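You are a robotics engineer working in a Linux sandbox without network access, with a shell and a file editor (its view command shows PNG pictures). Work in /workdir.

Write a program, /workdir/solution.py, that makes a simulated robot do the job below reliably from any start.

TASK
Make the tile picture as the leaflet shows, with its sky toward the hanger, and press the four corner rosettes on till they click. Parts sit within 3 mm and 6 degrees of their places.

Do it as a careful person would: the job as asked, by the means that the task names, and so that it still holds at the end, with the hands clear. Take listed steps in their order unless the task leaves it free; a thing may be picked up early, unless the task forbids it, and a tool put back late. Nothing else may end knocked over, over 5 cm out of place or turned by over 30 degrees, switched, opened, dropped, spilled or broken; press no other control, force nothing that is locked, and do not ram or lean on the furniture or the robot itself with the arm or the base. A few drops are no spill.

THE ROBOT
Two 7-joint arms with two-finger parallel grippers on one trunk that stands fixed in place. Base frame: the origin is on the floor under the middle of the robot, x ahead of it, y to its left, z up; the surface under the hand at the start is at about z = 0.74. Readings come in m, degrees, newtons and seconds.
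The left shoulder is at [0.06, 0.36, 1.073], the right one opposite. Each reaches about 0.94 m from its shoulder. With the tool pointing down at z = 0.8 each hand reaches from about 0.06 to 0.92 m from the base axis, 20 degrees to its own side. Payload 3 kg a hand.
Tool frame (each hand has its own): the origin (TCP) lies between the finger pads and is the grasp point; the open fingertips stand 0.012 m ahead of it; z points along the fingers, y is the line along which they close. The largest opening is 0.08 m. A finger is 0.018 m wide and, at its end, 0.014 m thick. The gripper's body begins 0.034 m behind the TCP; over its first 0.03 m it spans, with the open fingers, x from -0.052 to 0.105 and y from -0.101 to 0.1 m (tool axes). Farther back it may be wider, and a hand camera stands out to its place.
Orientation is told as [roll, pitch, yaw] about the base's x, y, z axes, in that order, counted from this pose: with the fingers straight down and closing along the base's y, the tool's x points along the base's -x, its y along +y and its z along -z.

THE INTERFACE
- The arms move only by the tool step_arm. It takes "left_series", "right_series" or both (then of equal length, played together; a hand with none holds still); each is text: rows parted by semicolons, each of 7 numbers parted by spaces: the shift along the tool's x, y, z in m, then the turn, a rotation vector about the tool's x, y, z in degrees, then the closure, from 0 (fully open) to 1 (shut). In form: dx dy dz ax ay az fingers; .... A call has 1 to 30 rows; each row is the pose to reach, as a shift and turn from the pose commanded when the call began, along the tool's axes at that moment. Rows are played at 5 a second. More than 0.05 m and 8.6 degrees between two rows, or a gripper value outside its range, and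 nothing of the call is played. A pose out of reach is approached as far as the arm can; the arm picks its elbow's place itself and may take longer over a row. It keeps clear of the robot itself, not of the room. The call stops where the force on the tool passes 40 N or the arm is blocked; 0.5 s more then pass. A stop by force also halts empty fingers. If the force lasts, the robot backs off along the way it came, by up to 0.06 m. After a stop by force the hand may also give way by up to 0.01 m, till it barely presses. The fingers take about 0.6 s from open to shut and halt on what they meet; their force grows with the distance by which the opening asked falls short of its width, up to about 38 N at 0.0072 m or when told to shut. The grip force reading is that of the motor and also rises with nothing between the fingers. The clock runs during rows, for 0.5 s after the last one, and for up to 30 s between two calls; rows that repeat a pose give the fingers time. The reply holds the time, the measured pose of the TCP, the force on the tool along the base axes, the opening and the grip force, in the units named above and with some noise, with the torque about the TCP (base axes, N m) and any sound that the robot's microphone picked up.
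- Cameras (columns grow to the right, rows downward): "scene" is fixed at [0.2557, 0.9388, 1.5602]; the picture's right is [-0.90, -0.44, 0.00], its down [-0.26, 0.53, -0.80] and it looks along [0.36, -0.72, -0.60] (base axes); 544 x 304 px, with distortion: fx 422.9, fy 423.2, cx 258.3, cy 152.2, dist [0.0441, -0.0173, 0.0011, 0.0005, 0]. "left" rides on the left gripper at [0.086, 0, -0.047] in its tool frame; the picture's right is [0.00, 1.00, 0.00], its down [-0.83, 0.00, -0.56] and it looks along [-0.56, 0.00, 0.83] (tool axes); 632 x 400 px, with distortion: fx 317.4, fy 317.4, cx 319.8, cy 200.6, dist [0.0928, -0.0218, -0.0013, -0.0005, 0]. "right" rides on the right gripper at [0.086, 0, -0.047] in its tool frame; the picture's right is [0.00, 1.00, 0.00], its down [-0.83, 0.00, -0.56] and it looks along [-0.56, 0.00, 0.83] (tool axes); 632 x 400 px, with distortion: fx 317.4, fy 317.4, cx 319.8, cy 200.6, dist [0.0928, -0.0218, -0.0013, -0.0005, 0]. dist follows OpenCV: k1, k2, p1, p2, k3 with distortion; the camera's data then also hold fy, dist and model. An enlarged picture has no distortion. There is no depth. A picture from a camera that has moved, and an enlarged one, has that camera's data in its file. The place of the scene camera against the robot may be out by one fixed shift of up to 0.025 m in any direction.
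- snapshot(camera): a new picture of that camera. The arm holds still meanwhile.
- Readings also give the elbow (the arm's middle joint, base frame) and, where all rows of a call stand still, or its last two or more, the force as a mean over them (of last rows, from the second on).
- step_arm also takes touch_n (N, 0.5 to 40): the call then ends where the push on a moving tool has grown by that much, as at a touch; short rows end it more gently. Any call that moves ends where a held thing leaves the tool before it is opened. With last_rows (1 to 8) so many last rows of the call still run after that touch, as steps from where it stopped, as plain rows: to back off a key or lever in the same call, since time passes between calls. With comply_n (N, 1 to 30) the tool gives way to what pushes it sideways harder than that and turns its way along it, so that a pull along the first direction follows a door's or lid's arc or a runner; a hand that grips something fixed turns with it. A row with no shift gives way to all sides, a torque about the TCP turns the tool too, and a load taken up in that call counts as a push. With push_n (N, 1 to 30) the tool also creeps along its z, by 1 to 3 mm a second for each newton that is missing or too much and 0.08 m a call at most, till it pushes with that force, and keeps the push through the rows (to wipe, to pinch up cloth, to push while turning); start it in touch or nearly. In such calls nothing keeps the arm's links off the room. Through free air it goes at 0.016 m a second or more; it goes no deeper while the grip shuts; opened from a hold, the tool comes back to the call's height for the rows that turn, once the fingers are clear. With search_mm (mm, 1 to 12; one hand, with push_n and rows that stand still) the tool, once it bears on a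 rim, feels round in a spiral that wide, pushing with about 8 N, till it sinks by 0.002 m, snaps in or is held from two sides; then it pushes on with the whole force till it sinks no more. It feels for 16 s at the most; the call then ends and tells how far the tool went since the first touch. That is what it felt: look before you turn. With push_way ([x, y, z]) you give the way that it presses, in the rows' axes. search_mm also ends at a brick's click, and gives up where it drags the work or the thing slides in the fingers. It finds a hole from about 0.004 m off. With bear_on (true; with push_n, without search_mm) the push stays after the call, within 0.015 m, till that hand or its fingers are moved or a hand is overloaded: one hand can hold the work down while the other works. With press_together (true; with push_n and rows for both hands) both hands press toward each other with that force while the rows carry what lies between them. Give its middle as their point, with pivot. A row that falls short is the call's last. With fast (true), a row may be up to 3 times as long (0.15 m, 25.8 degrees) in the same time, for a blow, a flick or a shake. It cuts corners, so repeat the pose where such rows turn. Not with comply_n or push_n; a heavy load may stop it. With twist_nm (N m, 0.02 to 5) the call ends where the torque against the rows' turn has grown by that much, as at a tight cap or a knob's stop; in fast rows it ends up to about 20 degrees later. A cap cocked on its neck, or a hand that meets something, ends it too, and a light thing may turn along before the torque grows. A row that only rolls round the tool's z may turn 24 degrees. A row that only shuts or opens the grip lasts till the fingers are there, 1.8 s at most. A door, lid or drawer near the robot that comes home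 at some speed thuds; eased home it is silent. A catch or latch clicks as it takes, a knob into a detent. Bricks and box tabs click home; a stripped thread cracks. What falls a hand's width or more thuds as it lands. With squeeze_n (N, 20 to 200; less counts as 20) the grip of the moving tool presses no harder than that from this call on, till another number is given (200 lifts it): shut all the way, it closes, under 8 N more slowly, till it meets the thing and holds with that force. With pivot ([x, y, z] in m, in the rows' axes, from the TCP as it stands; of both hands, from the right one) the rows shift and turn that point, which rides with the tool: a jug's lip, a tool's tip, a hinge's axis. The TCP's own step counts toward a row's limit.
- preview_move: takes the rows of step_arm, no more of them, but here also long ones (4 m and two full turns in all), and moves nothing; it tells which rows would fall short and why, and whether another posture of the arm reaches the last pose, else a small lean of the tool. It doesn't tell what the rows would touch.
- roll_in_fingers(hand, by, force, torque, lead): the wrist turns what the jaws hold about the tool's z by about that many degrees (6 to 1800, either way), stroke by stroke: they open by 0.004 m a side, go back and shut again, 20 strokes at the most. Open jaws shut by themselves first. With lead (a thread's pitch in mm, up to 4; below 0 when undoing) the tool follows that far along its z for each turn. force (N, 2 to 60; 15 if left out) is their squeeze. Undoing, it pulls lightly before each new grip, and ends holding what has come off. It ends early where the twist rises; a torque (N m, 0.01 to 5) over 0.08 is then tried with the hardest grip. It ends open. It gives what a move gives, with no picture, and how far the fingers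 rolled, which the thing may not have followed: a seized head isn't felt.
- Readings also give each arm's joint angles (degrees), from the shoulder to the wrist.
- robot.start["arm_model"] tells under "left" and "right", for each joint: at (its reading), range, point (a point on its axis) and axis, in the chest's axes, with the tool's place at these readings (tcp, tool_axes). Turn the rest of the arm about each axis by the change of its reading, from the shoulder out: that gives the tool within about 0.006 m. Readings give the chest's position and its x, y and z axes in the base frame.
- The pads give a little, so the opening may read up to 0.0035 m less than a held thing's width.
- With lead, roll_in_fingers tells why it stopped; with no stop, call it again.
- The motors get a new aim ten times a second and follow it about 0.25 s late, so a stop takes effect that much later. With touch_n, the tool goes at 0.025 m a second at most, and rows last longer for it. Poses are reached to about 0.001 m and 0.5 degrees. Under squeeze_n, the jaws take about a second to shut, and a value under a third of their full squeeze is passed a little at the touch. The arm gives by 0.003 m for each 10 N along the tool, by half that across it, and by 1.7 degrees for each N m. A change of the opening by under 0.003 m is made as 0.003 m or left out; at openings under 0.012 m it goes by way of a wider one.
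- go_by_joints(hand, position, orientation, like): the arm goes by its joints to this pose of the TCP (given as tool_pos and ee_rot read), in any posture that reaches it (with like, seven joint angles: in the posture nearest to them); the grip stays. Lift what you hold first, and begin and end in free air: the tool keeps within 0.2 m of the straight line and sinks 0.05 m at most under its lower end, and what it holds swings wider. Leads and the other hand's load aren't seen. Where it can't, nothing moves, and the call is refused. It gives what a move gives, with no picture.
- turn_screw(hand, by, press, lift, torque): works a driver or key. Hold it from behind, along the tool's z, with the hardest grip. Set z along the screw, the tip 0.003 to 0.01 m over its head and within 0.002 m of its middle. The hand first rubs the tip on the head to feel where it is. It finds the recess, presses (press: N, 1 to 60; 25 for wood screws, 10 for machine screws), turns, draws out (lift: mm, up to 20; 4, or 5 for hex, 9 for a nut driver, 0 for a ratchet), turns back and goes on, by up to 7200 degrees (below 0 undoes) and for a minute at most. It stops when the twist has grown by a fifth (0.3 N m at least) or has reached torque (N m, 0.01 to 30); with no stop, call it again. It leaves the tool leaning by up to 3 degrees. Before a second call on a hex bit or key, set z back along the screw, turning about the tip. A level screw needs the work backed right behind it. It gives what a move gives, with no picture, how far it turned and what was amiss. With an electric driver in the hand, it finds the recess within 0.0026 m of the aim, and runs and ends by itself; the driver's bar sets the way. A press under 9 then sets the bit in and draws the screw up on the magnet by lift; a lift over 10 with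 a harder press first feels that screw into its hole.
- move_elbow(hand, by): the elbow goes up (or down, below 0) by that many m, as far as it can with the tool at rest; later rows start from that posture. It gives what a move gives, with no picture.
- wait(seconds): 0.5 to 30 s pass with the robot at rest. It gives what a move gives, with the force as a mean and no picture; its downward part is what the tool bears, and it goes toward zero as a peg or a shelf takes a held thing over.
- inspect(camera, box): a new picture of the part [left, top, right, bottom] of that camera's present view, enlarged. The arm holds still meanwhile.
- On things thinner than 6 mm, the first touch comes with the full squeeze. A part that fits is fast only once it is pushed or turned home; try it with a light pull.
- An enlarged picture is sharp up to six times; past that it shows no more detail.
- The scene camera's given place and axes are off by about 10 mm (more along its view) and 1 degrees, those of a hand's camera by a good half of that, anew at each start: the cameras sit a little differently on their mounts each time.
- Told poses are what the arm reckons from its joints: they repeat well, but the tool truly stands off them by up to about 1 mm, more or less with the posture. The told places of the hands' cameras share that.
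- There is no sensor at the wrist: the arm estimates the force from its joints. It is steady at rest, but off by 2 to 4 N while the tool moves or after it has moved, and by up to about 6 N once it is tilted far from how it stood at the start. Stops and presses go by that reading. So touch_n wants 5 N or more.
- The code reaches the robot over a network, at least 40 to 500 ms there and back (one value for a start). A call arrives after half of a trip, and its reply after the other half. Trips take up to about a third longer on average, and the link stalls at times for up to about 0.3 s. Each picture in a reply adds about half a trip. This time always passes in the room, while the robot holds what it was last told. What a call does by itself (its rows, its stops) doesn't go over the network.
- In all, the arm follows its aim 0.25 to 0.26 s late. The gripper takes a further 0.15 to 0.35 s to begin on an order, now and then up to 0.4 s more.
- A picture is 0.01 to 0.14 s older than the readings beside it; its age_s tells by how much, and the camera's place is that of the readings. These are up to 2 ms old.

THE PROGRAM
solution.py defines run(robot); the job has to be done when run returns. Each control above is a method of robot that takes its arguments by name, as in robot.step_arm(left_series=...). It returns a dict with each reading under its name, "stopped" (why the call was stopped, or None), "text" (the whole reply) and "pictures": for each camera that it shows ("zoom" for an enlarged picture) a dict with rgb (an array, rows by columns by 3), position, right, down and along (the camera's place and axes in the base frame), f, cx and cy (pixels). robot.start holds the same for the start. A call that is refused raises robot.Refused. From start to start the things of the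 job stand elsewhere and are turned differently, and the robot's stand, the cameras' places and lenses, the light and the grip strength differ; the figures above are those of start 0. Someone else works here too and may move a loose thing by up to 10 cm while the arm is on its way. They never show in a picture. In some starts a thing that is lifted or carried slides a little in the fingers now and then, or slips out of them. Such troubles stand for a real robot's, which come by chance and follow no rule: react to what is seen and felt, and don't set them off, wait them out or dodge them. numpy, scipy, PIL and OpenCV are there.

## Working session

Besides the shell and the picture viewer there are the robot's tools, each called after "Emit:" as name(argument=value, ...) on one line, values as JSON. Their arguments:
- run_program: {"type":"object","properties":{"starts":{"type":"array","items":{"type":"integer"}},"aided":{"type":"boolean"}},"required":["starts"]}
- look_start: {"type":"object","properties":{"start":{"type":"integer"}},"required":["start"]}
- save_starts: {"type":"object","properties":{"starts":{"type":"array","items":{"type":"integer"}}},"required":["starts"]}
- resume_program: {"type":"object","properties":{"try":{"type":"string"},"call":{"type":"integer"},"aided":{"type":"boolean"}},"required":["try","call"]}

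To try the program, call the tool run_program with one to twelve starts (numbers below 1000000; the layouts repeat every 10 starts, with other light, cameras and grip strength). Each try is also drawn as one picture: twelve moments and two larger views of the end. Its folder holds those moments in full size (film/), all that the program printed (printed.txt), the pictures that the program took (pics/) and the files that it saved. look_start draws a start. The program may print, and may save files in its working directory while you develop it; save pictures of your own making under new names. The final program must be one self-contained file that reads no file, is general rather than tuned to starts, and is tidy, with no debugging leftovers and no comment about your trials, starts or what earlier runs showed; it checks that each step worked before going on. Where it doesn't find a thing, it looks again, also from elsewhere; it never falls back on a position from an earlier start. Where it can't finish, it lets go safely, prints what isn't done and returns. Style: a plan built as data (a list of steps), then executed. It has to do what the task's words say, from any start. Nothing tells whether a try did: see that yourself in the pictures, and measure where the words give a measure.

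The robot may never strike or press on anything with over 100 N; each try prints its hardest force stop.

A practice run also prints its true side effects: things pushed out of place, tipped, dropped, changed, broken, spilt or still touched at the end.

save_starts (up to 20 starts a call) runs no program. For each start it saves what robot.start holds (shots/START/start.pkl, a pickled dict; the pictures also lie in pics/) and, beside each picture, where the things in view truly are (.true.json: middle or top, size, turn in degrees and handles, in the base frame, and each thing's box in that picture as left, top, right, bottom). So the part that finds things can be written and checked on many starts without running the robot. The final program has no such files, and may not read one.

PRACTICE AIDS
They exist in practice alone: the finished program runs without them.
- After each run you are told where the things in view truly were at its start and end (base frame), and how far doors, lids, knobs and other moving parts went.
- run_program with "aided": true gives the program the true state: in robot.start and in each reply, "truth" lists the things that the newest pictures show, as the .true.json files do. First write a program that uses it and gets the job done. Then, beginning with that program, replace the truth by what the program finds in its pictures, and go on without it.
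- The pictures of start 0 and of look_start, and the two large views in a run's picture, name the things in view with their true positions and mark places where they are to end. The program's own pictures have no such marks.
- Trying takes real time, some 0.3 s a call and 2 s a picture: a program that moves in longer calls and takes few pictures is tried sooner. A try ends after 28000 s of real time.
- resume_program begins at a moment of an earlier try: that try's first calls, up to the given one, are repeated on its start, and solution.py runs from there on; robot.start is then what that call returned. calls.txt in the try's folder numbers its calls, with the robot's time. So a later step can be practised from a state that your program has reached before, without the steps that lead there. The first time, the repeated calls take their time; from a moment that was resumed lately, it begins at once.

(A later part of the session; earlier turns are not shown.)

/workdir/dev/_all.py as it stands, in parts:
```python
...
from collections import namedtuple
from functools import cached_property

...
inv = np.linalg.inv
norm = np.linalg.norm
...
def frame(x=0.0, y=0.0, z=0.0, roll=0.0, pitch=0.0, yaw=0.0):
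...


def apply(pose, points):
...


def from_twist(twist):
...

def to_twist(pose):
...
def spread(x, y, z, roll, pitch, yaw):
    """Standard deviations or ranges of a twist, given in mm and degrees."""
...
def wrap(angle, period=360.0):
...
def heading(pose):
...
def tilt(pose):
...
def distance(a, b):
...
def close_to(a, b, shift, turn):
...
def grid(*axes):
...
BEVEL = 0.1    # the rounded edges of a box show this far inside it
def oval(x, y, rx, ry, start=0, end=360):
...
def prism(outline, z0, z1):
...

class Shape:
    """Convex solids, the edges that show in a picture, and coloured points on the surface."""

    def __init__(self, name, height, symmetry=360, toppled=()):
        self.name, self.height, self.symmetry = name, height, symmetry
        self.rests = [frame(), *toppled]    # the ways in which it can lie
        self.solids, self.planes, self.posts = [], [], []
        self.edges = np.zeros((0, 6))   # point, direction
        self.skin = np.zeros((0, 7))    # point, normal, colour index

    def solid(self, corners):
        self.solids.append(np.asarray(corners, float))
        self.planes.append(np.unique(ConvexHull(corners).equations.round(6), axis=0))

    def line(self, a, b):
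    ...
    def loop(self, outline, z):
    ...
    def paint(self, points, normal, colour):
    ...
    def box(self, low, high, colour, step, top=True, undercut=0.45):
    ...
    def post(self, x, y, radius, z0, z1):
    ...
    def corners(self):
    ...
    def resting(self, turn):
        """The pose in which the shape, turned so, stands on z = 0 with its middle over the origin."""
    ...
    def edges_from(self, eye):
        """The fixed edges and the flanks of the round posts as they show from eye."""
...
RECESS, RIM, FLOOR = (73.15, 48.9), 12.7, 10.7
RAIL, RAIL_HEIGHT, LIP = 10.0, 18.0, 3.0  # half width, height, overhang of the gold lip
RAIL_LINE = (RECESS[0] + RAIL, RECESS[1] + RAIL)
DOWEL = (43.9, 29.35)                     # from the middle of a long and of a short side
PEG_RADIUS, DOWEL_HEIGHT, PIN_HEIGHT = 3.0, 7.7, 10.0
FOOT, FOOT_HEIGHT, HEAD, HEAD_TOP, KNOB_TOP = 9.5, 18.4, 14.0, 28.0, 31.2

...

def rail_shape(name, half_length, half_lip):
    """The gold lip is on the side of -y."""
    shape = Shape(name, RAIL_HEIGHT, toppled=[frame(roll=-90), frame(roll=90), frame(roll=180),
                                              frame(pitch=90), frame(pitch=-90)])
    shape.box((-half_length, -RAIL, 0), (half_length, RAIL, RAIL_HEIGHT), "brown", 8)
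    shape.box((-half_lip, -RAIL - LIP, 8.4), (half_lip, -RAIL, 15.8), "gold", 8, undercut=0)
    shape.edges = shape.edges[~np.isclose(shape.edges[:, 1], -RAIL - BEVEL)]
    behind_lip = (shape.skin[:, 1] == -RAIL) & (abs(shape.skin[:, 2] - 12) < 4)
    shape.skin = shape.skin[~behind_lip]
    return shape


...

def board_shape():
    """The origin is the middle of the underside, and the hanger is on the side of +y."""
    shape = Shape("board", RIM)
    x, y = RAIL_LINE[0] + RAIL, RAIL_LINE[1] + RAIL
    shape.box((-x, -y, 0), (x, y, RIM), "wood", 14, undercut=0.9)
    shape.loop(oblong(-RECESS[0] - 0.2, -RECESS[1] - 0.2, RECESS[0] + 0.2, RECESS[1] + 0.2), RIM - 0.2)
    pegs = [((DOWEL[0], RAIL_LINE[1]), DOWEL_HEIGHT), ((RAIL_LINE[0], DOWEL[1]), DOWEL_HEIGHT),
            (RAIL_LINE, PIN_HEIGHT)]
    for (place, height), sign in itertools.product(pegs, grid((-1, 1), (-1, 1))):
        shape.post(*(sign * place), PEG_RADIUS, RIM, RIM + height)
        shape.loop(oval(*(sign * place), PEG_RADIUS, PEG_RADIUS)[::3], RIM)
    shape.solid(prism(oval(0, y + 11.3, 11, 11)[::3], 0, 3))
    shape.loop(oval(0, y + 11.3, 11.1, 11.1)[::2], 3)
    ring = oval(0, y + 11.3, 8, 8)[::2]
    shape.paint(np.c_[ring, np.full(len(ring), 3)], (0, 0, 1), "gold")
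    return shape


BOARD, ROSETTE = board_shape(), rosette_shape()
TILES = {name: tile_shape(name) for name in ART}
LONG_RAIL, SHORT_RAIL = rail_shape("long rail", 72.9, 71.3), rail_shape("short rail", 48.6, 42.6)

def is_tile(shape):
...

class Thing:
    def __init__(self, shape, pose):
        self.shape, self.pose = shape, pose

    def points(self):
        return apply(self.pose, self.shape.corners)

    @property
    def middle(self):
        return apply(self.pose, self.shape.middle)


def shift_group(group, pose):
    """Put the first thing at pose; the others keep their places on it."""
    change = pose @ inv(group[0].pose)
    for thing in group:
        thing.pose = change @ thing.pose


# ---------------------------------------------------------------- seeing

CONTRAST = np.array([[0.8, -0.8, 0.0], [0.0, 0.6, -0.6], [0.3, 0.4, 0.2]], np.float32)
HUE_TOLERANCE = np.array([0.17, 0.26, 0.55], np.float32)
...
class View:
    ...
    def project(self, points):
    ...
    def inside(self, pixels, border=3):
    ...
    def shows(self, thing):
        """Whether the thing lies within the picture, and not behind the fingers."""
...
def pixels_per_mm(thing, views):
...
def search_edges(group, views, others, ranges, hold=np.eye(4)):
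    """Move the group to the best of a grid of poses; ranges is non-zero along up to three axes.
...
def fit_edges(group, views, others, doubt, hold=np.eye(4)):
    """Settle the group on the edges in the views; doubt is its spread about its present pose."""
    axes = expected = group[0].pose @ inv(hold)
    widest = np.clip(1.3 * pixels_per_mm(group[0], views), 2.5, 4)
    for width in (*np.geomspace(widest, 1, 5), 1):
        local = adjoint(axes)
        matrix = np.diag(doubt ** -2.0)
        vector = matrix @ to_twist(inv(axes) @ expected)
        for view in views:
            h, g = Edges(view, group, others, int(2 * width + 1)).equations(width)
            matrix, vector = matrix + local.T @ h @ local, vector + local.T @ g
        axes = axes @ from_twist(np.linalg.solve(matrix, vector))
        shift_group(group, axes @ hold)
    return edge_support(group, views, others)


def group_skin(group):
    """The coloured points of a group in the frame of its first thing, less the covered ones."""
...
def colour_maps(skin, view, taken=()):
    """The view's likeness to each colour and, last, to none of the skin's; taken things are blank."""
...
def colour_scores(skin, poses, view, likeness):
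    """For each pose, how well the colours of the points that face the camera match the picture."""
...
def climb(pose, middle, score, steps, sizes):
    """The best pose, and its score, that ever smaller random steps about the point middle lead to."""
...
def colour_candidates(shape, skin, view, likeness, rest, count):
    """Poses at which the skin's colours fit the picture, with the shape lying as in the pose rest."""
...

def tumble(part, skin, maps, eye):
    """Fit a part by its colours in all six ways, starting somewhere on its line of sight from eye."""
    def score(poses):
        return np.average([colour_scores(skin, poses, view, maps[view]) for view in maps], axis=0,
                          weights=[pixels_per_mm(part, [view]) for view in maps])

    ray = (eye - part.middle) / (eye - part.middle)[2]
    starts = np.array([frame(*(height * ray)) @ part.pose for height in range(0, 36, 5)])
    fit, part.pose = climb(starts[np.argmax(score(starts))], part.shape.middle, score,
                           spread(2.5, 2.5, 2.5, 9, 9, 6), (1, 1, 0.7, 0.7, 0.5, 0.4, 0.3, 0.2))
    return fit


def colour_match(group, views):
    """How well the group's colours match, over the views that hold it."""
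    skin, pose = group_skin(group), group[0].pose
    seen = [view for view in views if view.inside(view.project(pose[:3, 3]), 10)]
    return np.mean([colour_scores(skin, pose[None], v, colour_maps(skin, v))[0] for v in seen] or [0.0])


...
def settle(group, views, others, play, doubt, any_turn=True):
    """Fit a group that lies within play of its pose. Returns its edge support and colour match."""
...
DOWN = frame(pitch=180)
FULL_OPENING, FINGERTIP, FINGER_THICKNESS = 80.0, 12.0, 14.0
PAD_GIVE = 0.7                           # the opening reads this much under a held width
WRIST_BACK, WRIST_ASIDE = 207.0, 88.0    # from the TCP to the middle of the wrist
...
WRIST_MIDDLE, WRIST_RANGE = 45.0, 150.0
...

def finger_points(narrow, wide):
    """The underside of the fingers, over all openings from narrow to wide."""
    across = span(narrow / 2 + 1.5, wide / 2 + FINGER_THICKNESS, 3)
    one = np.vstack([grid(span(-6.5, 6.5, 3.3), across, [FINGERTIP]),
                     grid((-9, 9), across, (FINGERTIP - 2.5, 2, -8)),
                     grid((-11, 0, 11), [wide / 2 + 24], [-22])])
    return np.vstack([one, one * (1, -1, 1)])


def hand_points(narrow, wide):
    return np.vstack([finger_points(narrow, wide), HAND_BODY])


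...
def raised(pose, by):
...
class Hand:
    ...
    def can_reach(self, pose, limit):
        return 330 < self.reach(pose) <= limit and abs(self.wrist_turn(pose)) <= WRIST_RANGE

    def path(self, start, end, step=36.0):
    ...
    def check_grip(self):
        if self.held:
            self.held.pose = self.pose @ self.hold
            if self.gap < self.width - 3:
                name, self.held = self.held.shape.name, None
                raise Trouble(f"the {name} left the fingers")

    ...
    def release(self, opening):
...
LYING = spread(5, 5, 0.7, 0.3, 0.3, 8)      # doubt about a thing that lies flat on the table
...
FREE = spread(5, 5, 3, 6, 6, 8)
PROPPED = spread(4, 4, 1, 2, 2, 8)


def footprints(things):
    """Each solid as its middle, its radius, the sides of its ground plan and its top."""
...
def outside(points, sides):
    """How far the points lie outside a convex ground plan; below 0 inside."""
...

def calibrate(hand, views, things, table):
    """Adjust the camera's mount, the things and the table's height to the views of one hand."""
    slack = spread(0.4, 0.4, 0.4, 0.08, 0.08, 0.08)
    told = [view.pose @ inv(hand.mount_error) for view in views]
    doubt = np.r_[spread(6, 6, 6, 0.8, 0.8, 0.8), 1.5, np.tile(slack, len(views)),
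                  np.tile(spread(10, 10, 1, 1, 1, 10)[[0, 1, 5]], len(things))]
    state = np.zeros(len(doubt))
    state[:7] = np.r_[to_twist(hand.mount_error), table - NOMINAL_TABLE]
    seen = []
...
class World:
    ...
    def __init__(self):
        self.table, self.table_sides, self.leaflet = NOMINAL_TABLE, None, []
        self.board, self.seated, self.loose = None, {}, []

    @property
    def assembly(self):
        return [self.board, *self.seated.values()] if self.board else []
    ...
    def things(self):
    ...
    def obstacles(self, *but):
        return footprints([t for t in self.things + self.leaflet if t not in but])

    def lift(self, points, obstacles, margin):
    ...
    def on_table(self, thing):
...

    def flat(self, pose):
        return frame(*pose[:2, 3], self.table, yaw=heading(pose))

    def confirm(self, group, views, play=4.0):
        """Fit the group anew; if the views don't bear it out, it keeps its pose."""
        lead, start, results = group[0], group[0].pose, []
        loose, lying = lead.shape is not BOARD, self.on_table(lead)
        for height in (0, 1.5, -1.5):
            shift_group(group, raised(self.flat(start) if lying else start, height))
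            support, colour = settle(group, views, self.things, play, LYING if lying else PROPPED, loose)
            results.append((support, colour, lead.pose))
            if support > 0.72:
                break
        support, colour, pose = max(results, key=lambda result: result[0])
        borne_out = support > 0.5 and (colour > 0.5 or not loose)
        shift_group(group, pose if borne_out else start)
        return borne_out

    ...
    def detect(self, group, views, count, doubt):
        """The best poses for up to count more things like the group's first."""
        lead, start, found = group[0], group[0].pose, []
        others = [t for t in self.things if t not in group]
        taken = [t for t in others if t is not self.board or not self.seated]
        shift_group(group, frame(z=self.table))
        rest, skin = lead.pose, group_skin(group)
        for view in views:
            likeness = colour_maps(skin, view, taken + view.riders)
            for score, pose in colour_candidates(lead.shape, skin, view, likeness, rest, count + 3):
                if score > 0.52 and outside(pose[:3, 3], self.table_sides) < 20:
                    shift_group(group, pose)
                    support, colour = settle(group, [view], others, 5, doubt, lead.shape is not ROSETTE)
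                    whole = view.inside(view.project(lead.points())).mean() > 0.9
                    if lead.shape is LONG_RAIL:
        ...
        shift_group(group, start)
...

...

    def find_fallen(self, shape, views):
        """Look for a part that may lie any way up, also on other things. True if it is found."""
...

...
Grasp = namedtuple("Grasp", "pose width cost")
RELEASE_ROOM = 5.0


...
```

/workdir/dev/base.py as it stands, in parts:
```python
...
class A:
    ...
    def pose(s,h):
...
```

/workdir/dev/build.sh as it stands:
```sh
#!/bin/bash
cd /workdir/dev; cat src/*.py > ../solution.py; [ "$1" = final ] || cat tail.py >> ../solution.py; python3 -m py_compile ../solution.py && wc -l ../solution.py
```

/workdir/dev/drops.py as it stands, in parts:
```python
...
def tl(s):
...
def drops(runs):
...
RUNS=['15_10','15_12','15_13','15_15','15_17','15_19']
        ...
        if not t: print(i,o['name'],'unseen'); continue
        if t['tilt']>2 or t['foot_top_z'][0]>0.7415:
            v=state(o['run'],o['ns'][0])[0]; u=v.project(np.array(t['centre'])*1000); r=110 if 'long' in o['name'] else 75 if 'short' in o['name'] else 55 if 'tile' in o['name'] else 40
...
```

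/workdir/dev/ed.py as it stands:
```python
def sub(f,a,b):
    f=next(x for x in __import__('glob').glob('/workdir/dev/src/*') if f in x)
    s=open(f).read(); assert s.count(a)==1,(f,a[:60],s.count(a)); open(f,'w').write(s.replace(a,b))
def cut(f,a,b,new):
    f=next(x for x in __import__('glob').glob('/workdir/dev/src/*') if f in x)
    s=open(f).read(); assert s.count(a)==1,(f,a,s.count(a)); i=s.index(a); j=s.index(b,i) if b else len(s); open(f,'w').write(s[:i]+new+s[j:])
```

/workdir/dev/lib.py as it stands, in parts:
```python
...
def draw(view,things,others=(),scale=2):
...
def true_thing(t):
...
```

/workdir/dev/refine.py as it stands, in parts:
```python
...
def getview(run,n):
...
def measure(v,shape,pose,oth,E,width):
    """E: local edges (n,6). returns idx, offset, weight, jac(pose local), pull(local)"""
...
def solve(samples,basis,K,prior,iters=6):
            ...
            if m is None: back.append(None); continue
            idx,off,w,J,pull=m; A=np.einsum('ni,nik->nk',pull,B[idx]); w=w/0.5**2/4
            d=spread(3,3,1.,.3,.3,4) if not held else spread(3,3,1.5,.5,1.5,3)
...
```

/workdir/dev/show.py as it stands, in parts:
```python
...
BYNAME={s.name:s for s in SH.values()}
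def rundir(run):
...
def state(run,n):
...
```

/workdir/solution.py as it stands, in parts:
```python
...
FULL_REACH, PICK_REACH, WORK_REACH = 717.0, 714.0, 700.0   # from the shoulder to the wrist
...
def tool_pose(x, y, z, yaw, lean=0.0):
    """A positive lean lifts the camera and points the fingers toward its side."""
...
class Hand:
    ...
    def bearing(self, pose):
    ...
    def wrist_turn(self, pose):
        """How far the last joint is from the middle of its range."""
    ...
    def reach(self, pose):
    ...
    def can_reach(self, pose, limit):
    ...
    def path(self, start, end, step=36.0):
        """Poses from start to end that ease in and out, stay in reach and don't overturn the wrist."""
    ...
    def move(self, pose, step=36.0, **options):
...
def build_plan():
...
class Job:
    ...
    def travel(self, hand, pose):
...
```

View /workdir/dev/m.png

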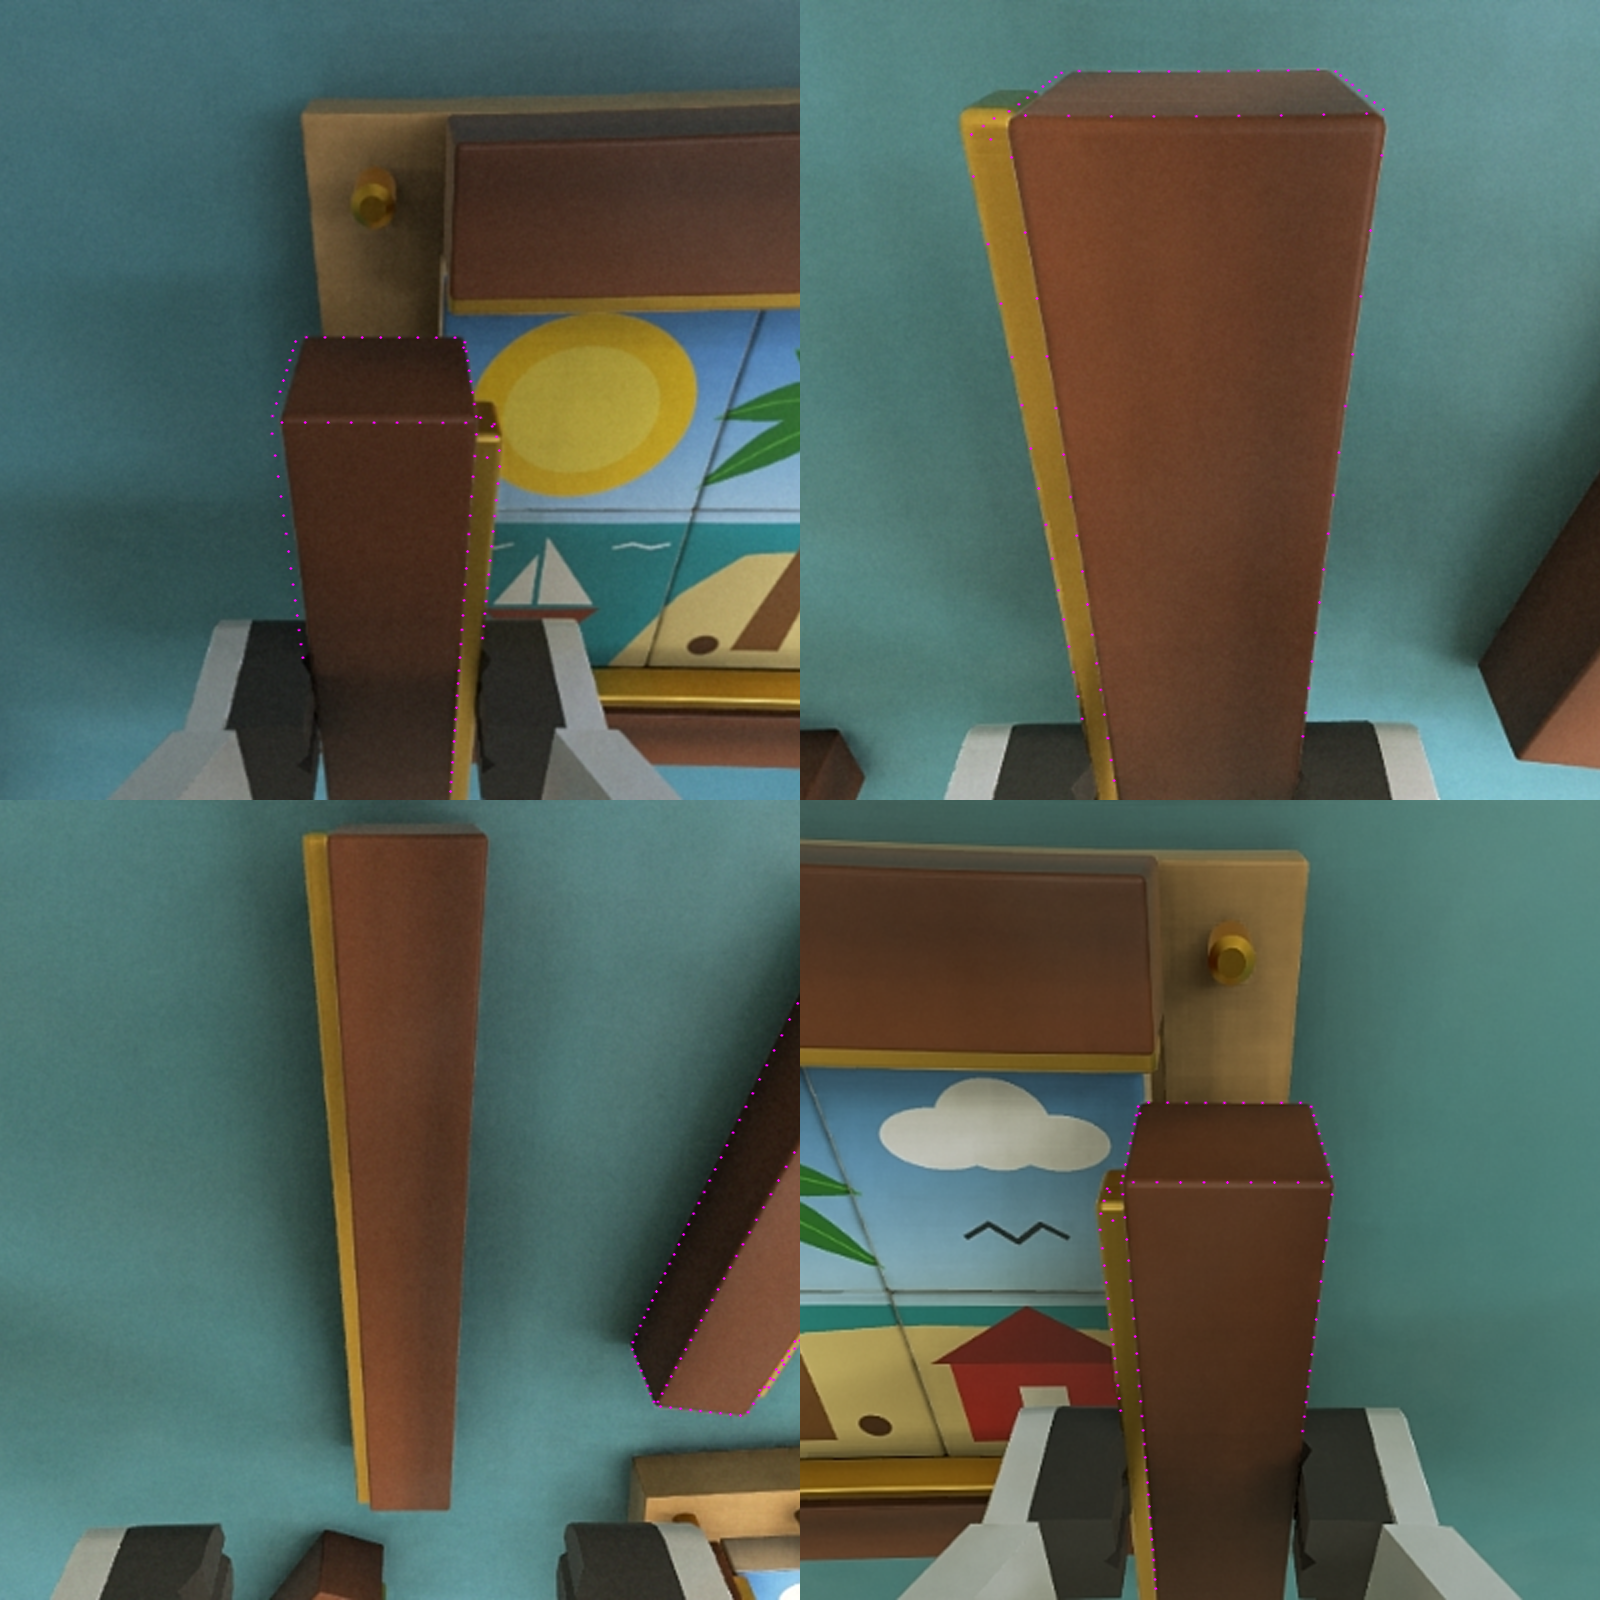

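```bash
cd /workdir/dev; export OMP_NUM_THREADS=1 OPENBLAS_NUM_THREADS=1; cat > r_par.py <<'E'
from show import *
from refine import measure,getview
S=pickle.load(open('d1.pkl','rb'))+pickle.load(open('d2.pkl','rb'))
def rose(p):
    s=Shape('rosette',28,90); f=p['foot']
    s.box((-f,-f,p['z0']),(f,f,p['zb']),'brown',7,top=False); s.edges=s.edges[s.edges[:,2]<p['zb']-.3]
    s.post(0,0,p['flank'],p['zb'],p['zt'])
    for z,a,b in((p['zb'],p['tipb'],p['valb']),(p['zt'],p['tipt'],p['valt'])):
        ang=np.radians(np.arange(48)*7.5); s.loop(np.c_[np.cos(ang),np.sin(ang)]*((a+b)/2+(a-b)/2*np.cos(12*ang))[:,None],z)
    s.loop(oval(0,0,p['knob'],p['knob'])[::2],p['zk'])
    return s
def rail(p):
    s=Shape('rail',18)
    s.box((-p['half'],-p['w'],p['z0']),(p['half'],p['w'],p['h']),'brown',8)
    s.box((-p['lhalf'],-p['w']-p['lip'],p['l0']),(p['lhalf'],-p['w'],p['l1']),'gold',8,undercut=0)
    s.edges=s.edges[~np.isclose(s.edges[:,1],-p['w']-BEVEL)]
    return s
def run(name,build,p,iters=7):
    sm=[s for s in S if s[2]==name and s[3]!='seated']; poses=[s[4].copy() for s in sm]; keys=list(p); p0=dict(p)
    for it in range(iters):
        sh=build(p); alt=[build({**p,k:p[k]+1e-4}) for k in keys]; K=len(keys)
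        H=np.eye(K); g=np.array([p0[k]-p[k] for k in keys]); back=[]; rms=[]; sup=[]
        for k,(r,n,_,kind,q0,oth) in enumerate(sm):
            v=getview(r,n); eye=apply(inv(poses[k]),v.pose[:3,3]); E0=sh.edges_from(eye)
            B=np.stack([(a.edges_from(eye)[:,:3]-E0[:,:3])/1e-4 for a in alt],2)
            m=measure(v,sh,poses[k],[Thing(BYNAME[a],b) for a,b in oth],np.c_[E0,E0[:,:3]],(5,3.5,2.5,2,1.5,1.2,1.2,1.2,1.2)[it])
            if m is None: back.append(None); continue
            idx,off,w,J,pull=m; A=np.einsum('ni,nik->nk',pull,B[idx]); sup.append(w.mean()); w=w/0.5**2/4
            d=spread(3,3,.25,.1,.1,4) if kind!='held' else spread(3,3,2,.3,.4,3)
            Hp=J.T*w@J+np.diag(d**-2.); gp=J.T@(w*off)+to_twist(inv(poses[k])@q0)/d**2; C=J.T*w@A
            X=np.linalg.solve(Hp,np.c_[C,gp]); H+=A.T*w@A-C.T@X[:,:-1]; g+=A.T@(w*off)-C.T@X[:,-1]; back.append(X); rms.append(np.sqrt((w*off**2).sum()/w.sum()))
        dth=np.linalg.solve(H,g)
        for k,x in zip(keys,dth): p[k]+=x
        for k,X in enumerate(back):
            if X is not None: poses[k]=poses[k]@from_twist(X[:,-1]-X[:,:-1]@dth)
    print(name,len(sm),np.mean(rms).round(3),np.mean(sup).round(2),{k:(round(float(p[k]),2),round(float(s),2)) for k,s in zip(keys,np.sqrt(np.diag(inv(H))))},flush=True)
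if sys.argv[1]=='a': run('rosette',rose,dict(foot=9.5,z0=0.,zb=18.4,zt=27.7,flank=14.3,tipb=14.7,valb=13.9,tipt=14.7,valt=13.9,knob=2.7,zk=31.2),9)
else:
    run('long rail',rail,dict(half=72.9,w=10.,z0=0.,h=18.1,lhalf=72.7,lip=3.,l0=8.4,l1=15.8),8); run('short rail',rail,dict(half=48.6,w=10.,z0=0.,h=18.1,lhalf=44.6,lip=3.,l0=8.4,l1=15.8),8)
E
(python3 r_par.py a > o0.txt 2>&1 &); python3 r_par.py b; sleep 30; cat o0.txt
```

```text
long rail 81 0.331 0.49 {'half': (72.41, 0.17), 'w': (9.94, 0.02), 'z0': (0.04, 0.29), 'h': (18.26, 0.24), 'lhalf': (72.29, 0.17), 'lip': (3.15, 0.02), 'l0': (8.91, 0.28), 'l1': (16.13, 0.25)}
short rail 98 0.28 0.53 {'half': (48.2, 0.1), 'w': (9.93, 0.02), 'z0': (0.35, 0.25), 'h': (18.33, 0.21), 'lhalf': (44.41, 0.1), 'lip': (3.21, 0.01), 'l0': (9.51, 0.23), 'l1': (16.15, 0.22)}
```

```bash
cd /workdir/dev; sleep 45; cat o0.txt; grep -o '"name": "[a-z ]*",[^}]*"size": \[[^]]*\]' -h ../shots/0/pics/*left.true.json | head -3; python3 - <<'E'
import json,glob,collections
c=collections.Counter()
for f in glob.glob('/workdir/shots/*/pics/*.true.json'):
    d=json.load(open(f)); d=d['things'] if isinstance(d,dict) else d
    for t in d:
        if 'tile' not in t['name']: c[t['name'],tuple(t.get('size',[]))]+=1
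print(c.most_common(8))
E
```

```text
rosette 273 0.331 0.54 {'foot': (9.37, 0.01), 'z0': (0.43, 0.14), 'zb': (18.9, 0.12), 'zt': (27.74, 0.11), 'flank': (14.5, 0.02), 'tipb': (14.87, 0.03), 'valb': (13.94, 0.03), 'tipt': (14.81, 0.02), 'valt': (13.87, 0.02), 'knob': (3.04, 0.01), 'zk': (31.96, 0.1)}
"name": "backing board", "centre": [0.718, -0.069, 0.751], "size": [0.186, 0.16, 0.023]
"name": "sun tile", "centre": [0.865, 0.121, 0.745], "size": [0.048, 0.048, 0.01]
"name": "palm tile", "centre": [0.702, 0.337, 0.745], "size": [0.048, 0.048, 0.01]
[(('corner rosette', (0.029, 0.029, 0.031)), 360), (('long frame rail', (0.146, 0.023, 0.018)), 180), (('short frame rail', (0.097, 0.023, 0.018)), 180), (('backing board', (0.186, 0.16, 0.023)), 90), (('leaflet', (0.42, 0.193, 0.265)), 6)]
```

```bash
cd /workdir/dev; export OMP_NUM_THREADS=1 OPENBLAS_NUM_THREADS=1; python3 - <<'E'
import pickle
st=pickle.load(open('../shots/0/start.pkl','rb'))
for s in('left','right'): print(s,st['arm_model'][s]['range'])
E
./build.sh; cat >> ../solution.py <<'E'
def run(robot):
    j=Job(robot,build_plan()); rng=np.random.default_rng(0); out=[]
    for h in j.hands:
        j.travel(h,h.rest)
    h=j.hands[1]; h.move(tool_pose(640,250,900,0)); n=0
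    while n<260:
        lean=rng.choice([-48,-33,42,48]); p=tool_pose(rng.uniform(520,820),rng.uniform(-100,520),rng.choice([760,830,880]) ,rng.uniform(-180,180),lean)
        if not h.can_reach(p,WORK_REACH): continue
        n+=1; poses=h.path(h.aim,p); poses=poses[len(poses)%2-1 if len(poses)>30 else 0::2 if len(poses)>30 else 1][-30:]
        rows=[np.r_[t[:3]/1000,np.degrees(t[3:]),0] for t in (to_twist(inv(h.aim)@q) for q in poses)]
        try: r=robot.preview_move(left_series=';'.join(' '.join('%.5f'%v for v in x) for x in rows)); tx=r['text']
        except robot.Refused as e: tx='REF '+str(e)
        out.append((p,lean,h.reach(p),h.wrist_turn(p),h.bearing(p),len(rows),tx))
    _pk.dump(out,open('prev.pkl','wb'))
E
```

```text
left [[-164.0, 164.0], [-99.0, 99.0], [-164.0, 164.0], [6.0, 174.0], [-164.0, 164.0], [-33.0, 179.0], [-209.0, 119.0]]
right [[-164.0, 164.0], [-99.0, 99.0], [-164.0, 164.0], [6.0, 174.0], [-164.0, 164.0], [-33.0, 179.0], [-209.0, 119.0]]
1936 ../solution.py
```

Emit:
run_program(starts=[0], aided=true)

```text
start 0: the program ran to its end; ended at 74 s after 263 calls; force stops 0; side effects: none; picture: runs/017_start0/film.png
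truly, at the start (base frame, m): backing board middle [0.718, -0.069, 0.751], turned 85.0 degrees; sun tile middle [0.865, 0.121, 0.745], turned -25.0 degrees; palm tile middle [0.702, 0.337, 0.745], turned -150.0 degrees; cloud tile middle [0.848, 0.269, 0.745], turned 88.0 degrees; boat tile middle [0.76, 0.082, 0.745], turned 179.0 degrees; trunk tile middle [0.799, 0.398, 0.745], turned 105.0 degrees; hut tile middle [0.699, 0.196, 0.745], turned -26.0 degrees; long frame rail middle [0.695, -0.288, 0.749], turned 93.0 degrees; long frame rail middle [0.602, -0.39, 0.749], turned -47.0 degrees; short frame rail middle [0.762, -0.315, 0.749], turned 81.0 degrees; short frame rail middle [0.846, -0.319, 0.749], turned -49.0 degrees; corner rosette middle [0.766, 0.249, 0.756], turned -117.0 degrees; corner rosette middle [0.582, -0.012, 0.756], turned -156.0 degrees; corner rosette middle [0.599, 0.275, 0.756], turned 87.0 degrees; corner rosette middle [0.857, -0.106, 0.756], turned -123.0 degrees
truly, at the end (base frame, m): backing board middle [0.718, -0.069, 0.751], turned 85.0 degrees; sun tile middle [0.865, 0.121, 0.745], turned -25.0 degrees; palm tile middle [0.702, 0.337, 0.745], turned -150.0 degrees; cloud tile middle [0.848, 0.269, 0.745], turned 88.0 degrees; boat tile middle [0.76, 0.082, 0.745], turned 179.0 degrees; trunk tile middle [0.799, 0.398, 0.745], turned 105.0 degrees; hut tile middle [0.699, 0.196, 0.745], turned -26.0 degrees; long frame rail middle [0.695, -0.288, 0.749], turned 93.0 degrees; long frame rail middle [0.602, -0.39, 0.749], turned -47.0 degrees; short frame rail middle [0.762, -0.315, 0.749], turned 81.0 degrees; short frame rail middle [0.846, -0.319, 0.749], turned -49.0 degrees; corner rosette middle [0.766, 0.249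, 0.756], turned -117.0 degrees; corner rosette middle [0.582, -0.012, 0.756], turned -156.0 degrees; corner rosette middle [0.599, 0.275, 0.756], turned 87.0 degrees; corner rosette middle [0.857, -0.106, 0.756], turned -123.0 degrees
```

```bash
cd /workdir/dev; export OMP_NUM_THREADS=1 OPENBLAS_NUM_THREADS=1; python3 - <<'E'
from show import *
import collections,re
D=pickle.load(open('../runs/017_start0/prev.pkl','rb'))
c=collections.Counter(re.sub(r'[-0-9.]+','#',d[-1])[:110] for d in D); [print(n,k) for k,n in c.most_common(6)]
good=c.most_common(1)[0][0]; k=0
for p,lean,reach,wt,b,n,tx in sorted(D,key=lambda d:(d[1],d[3])):
    if re.sub(r'[-0-9.]+','#',tx)[:110]!=good:
        k+=1
        if k<3: print(tx)
        print(lean,p[:3,3].round().astype(int),'reach %d wt %d rel %d'%(reach,wt,wrap(heading(p@DOWN)-b)),n,tx[:130])
E
```

```text
252 every row is in reach
2 left hand would fall short: row #, # (row #: joint #, # at its end (# is at the shoulder); short by # m and # 
2 left hand would fall short: row # (row #: joint #, # at its end (# is at the shoulder); short by # m and # deg
2 left hand would fall short: row #, #, # (row #: joint #, # at its end (# is at the shoulder); short by # m and
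1 left hand would fall short: row #, # (row #: joint # at its end (# is at the shoulder); short by # m and # deg
1 left hand would fall short: row # (row #: joint # at its end (# is at the shoulder); short by # m and # degree
left hand would fall short: row 1 (row 1: joint 2, 7 at its end (1 is at the shoulder); short by 0.009 m and 10.0 degrees; another posture of the arm reaches the last pose)
-48 [570 145 880] reach 646 wt -144 rel 170 1 left hand would fall short: row 1 (row 1: joint 2, 7 at its end (1 is at the shoulder); short by 0.009 m and 10.0 degrees; another
left hand would fall short: row 27, 28, 29 (row 27: joint 2, 7 at its end (1 is at the shoulder); short by 0.001 m and 25.0 degrees; another posture of the arm reaches the last pose)
-48 [569 222 880] reach 622 wt -134 rel -179 29 left hand would fall short: row 27, 28, 29 (row 27: joint 2, 7 at its end (1 is at the shoulder); short by 0.001 m and 25.0 degree
-48 [556  32 830] reach 690 wt -132 rel -177 16 left hand would fall short: row 14, 15, 16 (row 14: joint 2, 7 at its end (1 is at the shoulder); short by 0.003 m and 47.0 degree
-33 [527   1 830] reach 628 wt -139 rel 175 1 left hand would fall short: row 1 (row 1: joint 2, 7 at its end (1 is at the shoulder); short by 0.034 m and 16.0 degrees; another
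-33 [683 190 880] reach 684 wt -129 rel -174 28 left hand would fall short: row 27, 28 (row 27: joint 2, 7 at its end (1 is at the shoulder); short by 0.001 m and 39.0 degrees; a
-33 [649 203 830] reach 648 wt -128 rel -173 28 left hand would fall short: row 27, 28 (row 27: joint 2, 7 at its end (1 is at the shoulder); short by 0.002 m and 36.0 degrees; a
42 [695 -36 760] reach 593 wt -104 rel -149 27 left hand would fall short: row 27 (row 27: joint 7 at its end (1 is at the shoulder); short by 0.002 m and 24.0 degrees; another 
48 [733  28 880] reach 550 wt -135 rel 179 16 left hand would fall short: row 14, 15 (row 14: joint 7 at its end (1 is at the shoulder); short by 0.001 m and 19.0 degrees; anot
```

```bash
cd /workdir/dev; cp -r src src_v3; python3 - <<'E'
from ed import *
# ---------------- kit
sub('20_','''class Shape:
    """Convex solids, the edges that show in a picture, and coloured points on the surface."""

    def __init__(self, name, height, symmetry=360, toppled=()):
        self.name, self.height, self.symmetry = name, height, symmetry
        self.rests = [frame(), *toppled]    # the ways in which it can lie
''','''# A way to lie on the table. moves: how often the part must be taken to get it upright from there.
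# catch: let go this many degrees off, it still settles so.
Rest = namedtuple("Rest", "roll pitch spin moves catch")


def rest_turn(rest):
    return frame(roll=rest.roll, pitch=rest.pitch) @ frame(yaw=rest.spin)


class Shape:
    """Convex solids, the edges that show in a picture, and coloured points on the surface."""

    def __init__(self, name, height, symmetry=360, rests=(Rest(0, 0, 0, 0, 10),)):
        self.name, self.height, self.symmetry, self.rests = name, height, symmetry, rests
''')
sub('20_','''RAIL, RAIL_HEIGHT, LIP = 10.0, 18.0, 3.0 ''','''RAIL, RAIL_HEIGHT, LIP = 10.0, 18.1, 3.1 ''')
sub('20_','''FOOT, FOOT_HEIGHT, HEAD, HEAD_TOP, KNOB_TOP = 9.5, 18.4, 14.0, 28.0, 31.2''','''FOOT, FOOT_HEIGHT, HEAD, HEAD_TOP, KNOB_TOP = 9.4, 18.7, 14.0, 27.6, 31.7''')
cut('20_','def rail_shape','def board_shape','''def rail_shape(name, half_length, half_lip, dowel):
    """The gold lip is on the side of -y. Rolled over, it is set right by way of standing on end."""
    shape = Shape(name, RAIL_HEIGHT, rests=[
        Rest(0, 0, 0, 0, 8), Rest(0, 90, 0, 1, 0), Rest(0, -90, 0, 1, 0),
        Rest(-90, 0, 0, 2, 8), Rest(90, 0, 0, 2, 8), Rest(180, 0, 0, 2, 8)])
    shape.box((-half_length, -RAIL, 0), (half_length, RAIL, RAIL_HEIGHT), "brown", 8)
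    shape.box((-half_lip, -RAIL - LIP, 9), (half_lip, -RAIL, 16), "gold", 8, undercut=0)
    shape.edges = shape.edges[~np.isclose(shape.edges[:, 1], -RAIL - BEVEL)]
    behind_lip = (shape.skin[:, 1] == -RAIL) & (abs(shape.skin[:, 2] - 12) < 4)
    shape.skin = shape.skin[~behind_lip]
    for x in (-dowel, dowel):
        shape.loop(oval(x, 0, HOLE, HOLE)[::2], 0)
    return shape


def rosette_shape():
    on_side = [Rest(75, 0, spin, 1, 34) for spin in range(0, 360, 90)]
    on_rim = [Rest(161, 0, spin, 2, 8) for spin in range(0, 360, 45)]
    shape = Shape("rosette", HEAD_TOP, 90, [Rest(0, 0, 0, 0, 12), *on_side, *on_rim, Rest(180, 0, 0, 2, 0)])
    shape.box((-FOOT, -FOOT, 0.2), (FOOT, FOOT, FOOT_HEIGHT), "brown", 7, top=False)
    shape.edges = shape.edges[shape.edges[:, 2] < FOOT_HEIGHT - 0.3]
    shape.post(0, 0, HEAD + 0.5, FOOT_HEIGHT, HEAD_TOP)
    shape.solid(prism(oval(0, 0, 3, 3)[::3], HEAD_TOP, KNOB_TOP))
    angle = np.radians(np.arange(0, 360, 7.5))
    lobes = np.c_[np.cos(angle), np.sin(angle)] * (HEAD + 0.38 + 0.47 * np.cos(12 * angle))[:, None]
    shape.loop(lobes, FOOT_HEIGHT)
    shape.loop(lobes, HEAD_TOP)
    shape.loop(oval(0, 0, 3, 3)[::3], KNOB_TOP)
    shape.loop(oval(0, 0, HOLE, HOLE)[::2], 0.2)
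    for radius in (4, 8, 12):
        ring = oval(0, 0, radius, radius)[::12 // radius + 1]
        shape.paint(np.c_[ring, np.full(len(ring), HEAD_TOP)], (0, 0, 1), "gold")
    ring = np.c_[oval(0, 0, 1, 1)[::2], np.zeros(12)]
    shape.paint(HEAD * ring + (0, 0, 23), ring, "gold")
    shape.paint((HEAD - 1) * ring + (0, 0, FOOT_HEIGHT), (0, 0, -1), "gold")
    return shape


''')
sub('20_','PEG_RADIUS, DOWEL_HEIGHT, PIN_HEIGHT = 3.0, 7.7, 10.0','PEG_RADIUS, HOLE, DOWEL_HEIGHT, PIN_HEIGHT = 3.0, 3.6, 7.7, 10.0')
sub('20_','''LONG_RAIL, SHORT_RAIL = rail_shape("long rail", 72.9, 71.3), rail_shape("short rail", 48.6, 42.6)''','''LONG_RAIL = rail_shape("long rail", 72.5, 72.3, DOWEL[0])
SHORT_RAIL = rail_shape("short rail", 48.2, 44.4, DOWEL[1])''')
sub('20_','''class Thing:''','''def is_rail(shape):
    return shape in (LONG_RAIL, SHORT_RAIL)


class Thing:''')
sub('20_','''    @property
    def middle(self):
        return apply(self.pose, self.shape.middle)
''','''    @property
    def middle(self):
        return apply(self.pose, self.shape.middle)

    def nearest_rest(self):
        return max(self.shape.rests, key=lambda rest: rest_turn(rest)[2, :3] @ self.pose[2, :3])

    def turned(self, turn):
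        """A twin that is turned about its middle, along its own axes."""
        pivot = frame(*self.shape.middle)
        return Thing(self.shape, self.pose @ pivot @ turn @ inv(pivot))
''')
# ---------------- vision
sub('30_','''    widest = np.clip(1.3 * pixels_per_mm(group[0], views), 2.5, 4)''','''    widest = np.clip(1.3 * pixels_per_mm(group[0], views), 2.5, 5)''')
cut('30_','def tumble','def colour_match','''def tumble(part, skin, maps, starts):
    """Fit a part by its colours in all six ways, from the best of some poses. Returns the match."""
    def score(poses):
        return np.average([colour_scores(skin, poses, view, maps[view]) for view in maps], axis=0,
                          weights=[pixels_per_mm(part, [view]) for view in maps])

    fit, part.pose = climb(starts[np.argmax(score(np.array(starts)))], part.shape.middle, score,
                           spread(2.5, 2.5, 2.5, 9, 9, 6), (1, 1, 0.7, 0.7, 0.5, 0.4, 0.3, 0.2))
    return fit


''')
# ---------------- hands
sub('40_','''        return 330 < self.reach(pose) <= limit and abs(self.wrist_turn(pose)) <= WRIST_RANGE
''','''        lost_to_lean = 1.5 * max(0.0, tilt(pose @ DOWN) - 10)
        return (330 < self.reach(pose) <= limit
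                and lost_to_lean - WRIST_RANGE <= self.sign * self.wrist_turn(pose) <= WRIST_RANGE)
''')
sub('40_','''                name, self.held = self.held.shape.name, None
''','''                name = self.held.shape.name
                self.release(self.width + RELEASE_ROOM)
''')
sub('40_','''PAD_GIVE = 0.7 ''','''RELEASE_ROOM, MOST_LEAN = 5.0, 48.5
PAD_GIVE = 0.7 ''')
sub('60_','RELEASE_ROOM = 5.0\n','')
sub('40_','def finger_points','@cache\ndef finger_points')
sub('40_','def hand_points','@cache\ndef hand_points')
sub('10_','from functools import cached_property','from functools import cache, cached_property')
# ---------------- world
sub('50_','PROPPED = spread(4, 4, 1, 2, 2, 8)\n','')
sub('50_','''        self.board, self.seated, self.loose = None, {}, []
''','''        self.board, self.seated, self.loose = None, {}, []
        self.lost = []      # parts whose pose only hints at where to look
        self.failed = []    # the poses of part and tool at each grasp that failed
''')
sub('50_','''        return footprints([t for t in self.things + self.leaflet if t not in but])
''','''        return footprints([t for t in self.things + self.lost + self.leaflet if t not in but])
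''')
sub('50_','''    def flat(self, pose):''','''    @property
    def strays(self):
        return [part for part in self.loose if not self.on_table(part)]

    def mislay(self, thing):
        if thing in self.loose:
            self.loose.remove(thing)
            self.lost.append(thing)

    def within_bounds(self, point):
        """Whether the point is over the table, and not one of the leaflet's drawings."""
        return (outside(point, self.table_sides) < 20
                and all(outside(point, sides) > -5 for _, _, sides, _ in footprints(self.leaflet)))

    def flat(self, pose):''')
sub('50_','''        """Fit the group anew; if the views don't bear it out, it keeps its pose."""''','''        """Fit a group that lies flat on the table; if the views don't bear it out, it keeps its pose."""''')
sub('50_','''        loose, lying = lead.shape is not BOARD, self.on_table(lead)
''','''        loose = lead.shape is not BOARD
''')
sub('50_','''raised(self.flat(start) if lying else start, height))''','''raised(self.flat(start), height))''')
sub('50_','''LYING if lying else PROPPED, loose)''','''LYING, loose)''')
sub('50_','''if score > 0.52 and outside(pose[:3, 3], self.table_sides) < 20:''','''if score > 0.52 and self.within_bounds(pose[:3, 3]):''')
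cut('50_','    def find_fallen',None,'''    def fallen_maps(self, shape, views):
        """Colour maps for a search anywhere, with the known parts of like colours blank."""
        alike = [t for t in self.things[1:] if not is_tile(t.shape) and not is_tile(shape)]
        return {view: colour_maps(shape.skin, view, alike + view.riders) for view in views}

    def guess_fallen(self, shape, views):
        """Where the colours suggest a part that lies any way up, also on others; the best first."""
        maps, guesses = self.fallen_maps(shape, views), []
        for rest, view in itertools.product(shape.rests, views):
            if rest.spin >= shape.symmetry:
                continue
            rest = raised(shape.resting(rest_turn(rest)), self.table)
            skin = group_skin([Thing(shape, rest)])
            for _, pose in colour_candidates(shape, skin, view, maps[view], rest, 2):
                part = Thing(shape, pose)
                showing = {other: maps[other] for other in views if other.shows(part)}
                ray = view.pose[:3, 3] - part.middle
                starts = [frame(*(height * ray / ray[2])) @ pose for height in range(0, 36, 5)]
                if showing and self.within_bounds(part.middle):
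                    guesses.append((tumble(part, skin, showing, starts) - self.unlikeliness(part, 6), part))
        return best_first(guesses, 0.4)

    def fit_fallen(self, guesses, views):
        """The poses that the guesses lead to when they are fitted to the edges; the best first."""
        lead, results = guesses[0][1], []
        if is_rail(lead.shape):
            maps = self.fallen_maps(lead.shape, [view for view in views if view.shows(lead)])
            twins = [lead.turned(frame(roll=roll, yaw=yaw))
                     for roll, yaw in grid(range(0, 360, 30), (0, 180))]
            guesses = guesses + [(tumble(twin, group_skin([twin]), maps, [twin.pose])
                                  - self.unlikeliness(twin, 6), twin) for twin in twins if maps]
        for _, guess in best_first(guesses, 0.4)[:10]:
            showing = [view for view in views if view.shows(guess)]
            for part, doubt, bonus in ((self.laid(guess), LYING, 0.06), (guess, FREE, 0.0)):
                if part and len(showing) > 1:
                    search_edges([part], showing, self.things, spread(3, 3, 3, 0, 0, 0))
                    support, colour = settle([part], showing, self.things, 2, doubt, part.shape is ROSETTE)
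                    if support > 0.5 and colour > 0.45:
                        results.append((support + colour + bonus - self.unlikeliness(part, 2), part))
        return best_first(results, 1.0)

    def sunk(self, part, margin):
        """How far the part would be inside what bears it; below 0 where it would float."""
        points = apply(part.pose, np.vstack([part.shape.corners, part.shape.skin[:, :3]]))
        solids = [solid for solid in footprints(self.things) if margin > 0 or solid[1] > 2 * PEG_RADIUS]
        return self.lift(points, solids, margin)

    def laid(self, part):
        """A twin that lies level, in the rest that the part is near to; None if it is near to none."""
        up, own = rest_turn(part.nearest_rest())[2, :3], part.pose[2, :3]
        if up @ own < 0.9:
            return None
        twin = part.turned(from_twist(np.r_[0, 0, 0, np.cross(up, own) * 2 / norm(up + own)]))
        twin.pose = raised(twin.pose, self.sunk(twin, -2))
        return twin

    def unlikeliness(self, part, slack):
        """What speaks against a pose: it floats, cuts into things, has toppled, or has failed before."""
        misfit = max(self.sunk(part, -slack) - (RIM - FLOOR), -self.sunk(part, slack + 3))
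        upside_down = is_rail(part.shape) and tilt(part.pose) > 135
        return (0.03 * max(0.0, misfit - slack) + 0.03 * (tilt(part.pose) > 40) + 0.06 * upside_down
                + 0.1 * sum(close_to(part.pose, pose, 5, 15) for pose, _ in self.failed))
''')
sub('50_','''def calibrate(''','''def best_first(rated, least):
    """The parts that are rated over least, in order and without doubles."""
    kept = []
    for rating, part in sorted(rated, key=lambda pair: -pair[0]):
        if rating > least and not any(close_to(part.pose, other.pose, 4, 12) for _, other in kept):
            kept.append((rating, part))
    return kept


def calibrate(''')
E
cat > t_fall.py <<'E'
from drops import *
ims=[]; D=drops(RUNS); only=eval(sys.argv[2]) if len(sys.argv)>2 else None
for run in eval(sys.argv[1]):
    run=RUNS[run]; extra=[]
    for i,o in enumerate(D):
        if o['run']!=run or not o['t']: continue
        vs=[state(run,n)[0] for n in o['ns']]; w=state(run,o['ns'][0])[1]; s=pickle.load(open(f"{rundir(run)}/s{o['ns'][0]:03d}.pkl",'rb')); w.table_sides=s['sides']
        now=tl(s); tb=[t for t in now if t['name']=='backing board']
        if tb and distance(true_thing(tb[0]).pose,w.board.pose)>5: w.board=true_thing(tb[0]); w.confirm([w.board],vs)
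        w.loose+=extra
        t=o['t']; c=np.array(t['centre'])*1000; t0=time.time(); sh=BYNAME[o['name']]
        g=[x for x in w.guess_fallen(sh,vs)]; lead=norm(g[0][1].middle-c) if g else 999; g=[x for x in g if norm(x[1].middle-c)<55]
        R=w.fit_fallen(g,vs) if g else []; ok=bool(R); p=R[0][1] if ok else None
        if ok: mid=apply(p.pose,(sh.corners.min(0)+sh.corners.max(0))/2)
        bad=not ok or norm(mid-c)>3.5 or abs(tilt(p.pose)-t['tilt'])>6
        if ok and norm(mid-c)<8: extra.append(p)
        print(i,'BAD' if bad else 'ok ',o['name'],'true',t['tilt'],round(t['foot_top_z'][0]*1000-740),'views',sum(v.inside(v.project(c),15) for v in vs),'lead %d'%lead,*((f'err {norm(mid-c):.1f} tilt {tilt(p.pose):.0f} merit {R[0][0]:.2f}','next',[(round(float(m-R[0][0]),2),round(tilt(q.pose))) for m,q in R[1:] if abs(tilt(q.pose)-tilt(p.pose))>6][:2]) if ok else ()),f'{time.time()-t0:.0f}s',flush=True)
        if bad:
            for v in vs[:2]:
                im=draw(v,[p] if ok else [],w.things); u=v.project(c)*2; r=220 if 'long' in o['name'] else 150 if 'short' in o['name'] else 110
                im=cv2.resize(cv2.getRectSubPix(im,(2*r,2*r),tuple(u.tolist())),(260,260)); cv2.putText(im,str(i),(2,14),0,0.5,(0,255,255)); ims.append(im)
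pickle.dump(ims,open(f'bad{sys.argv[1][1]}.pkl','wb')); print('done')
E
export OMP_NUM_THREADS=1 OPENBLAS_NUM_THREADS=1; (python3 t_fall.py "[0,1,2]" > o0.txt 2>&1 &); python3 t_fall.py "[3,4,5]" > o1.txt 2>&1; sleep 30; grep -hv "^[0-9]* ok" o0.txt o1.txt; grep -h "ok " o0.txt o1.txt | awk '{for(i=1;i<=NF;i++) if($i=="merit") printf "%s ",$(i+1)}'
```

```text
5 BAD rosette true 75 -5 views 1 lead 6 8s
8 BAD long rail true 0 0 views 3 lead 71 8s
15 BAD long rail true 49 0 views 3 lead 2 err 3.7 tilt 113 merit 1.48 next [(-0.03, 31), (-0.05, 90)] 15s
19 BAD long rail true 0 0 views 3 lead 3 err 2.3 tilt 11 merit 1.68 next [(-0.26, 90), (-0.27, 3)] 14s
22 BAD trunk tile true 33 0 views 3 lead 24 4s
26 BAD long rail true 15 11 views 3 lead 79 7s
42 BAD rosette true 161 -5 views 3 lead 173 10s
47 BAD long rail true 13 11 views 3 lead 4 err 7.9 tilt 14 merit 1.18 next [(-0.14, 22)] 9s
50 BAD short rail true 90 11 views 3 lead 67 14s
53 BAD long rail true 12 11 views 3 lead 164 14s
56 BAD long rail true 0 0 views 3 lead 5 16s
65 BAD short rail true 8 11 views 3 lead 46 23s
67 BAD rosette true 9 12 views 3 lead 203 err 2.1 tilt 0 merit 1.02 next [] 16s
done
1.59 1.87 1.71 1.61 1.61 1.52 1.81 1.73 1.79 1.69 1.70 1.46 1.65 1.85 1.69 1.70 1.69 1.71 1.69 1.52 1.61 1.72 1.82 1.83 1.70 1.35 1.50 1.70 1.62 1.80 1.67 1.66 1.41 1.63 1.73 1.68 1.57 1.78 1.49 1.71 1.67 1.85 1.76 1.74 1.76 1.41 1.52 1.55 1.74 1.67 1.13 1.78 
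```

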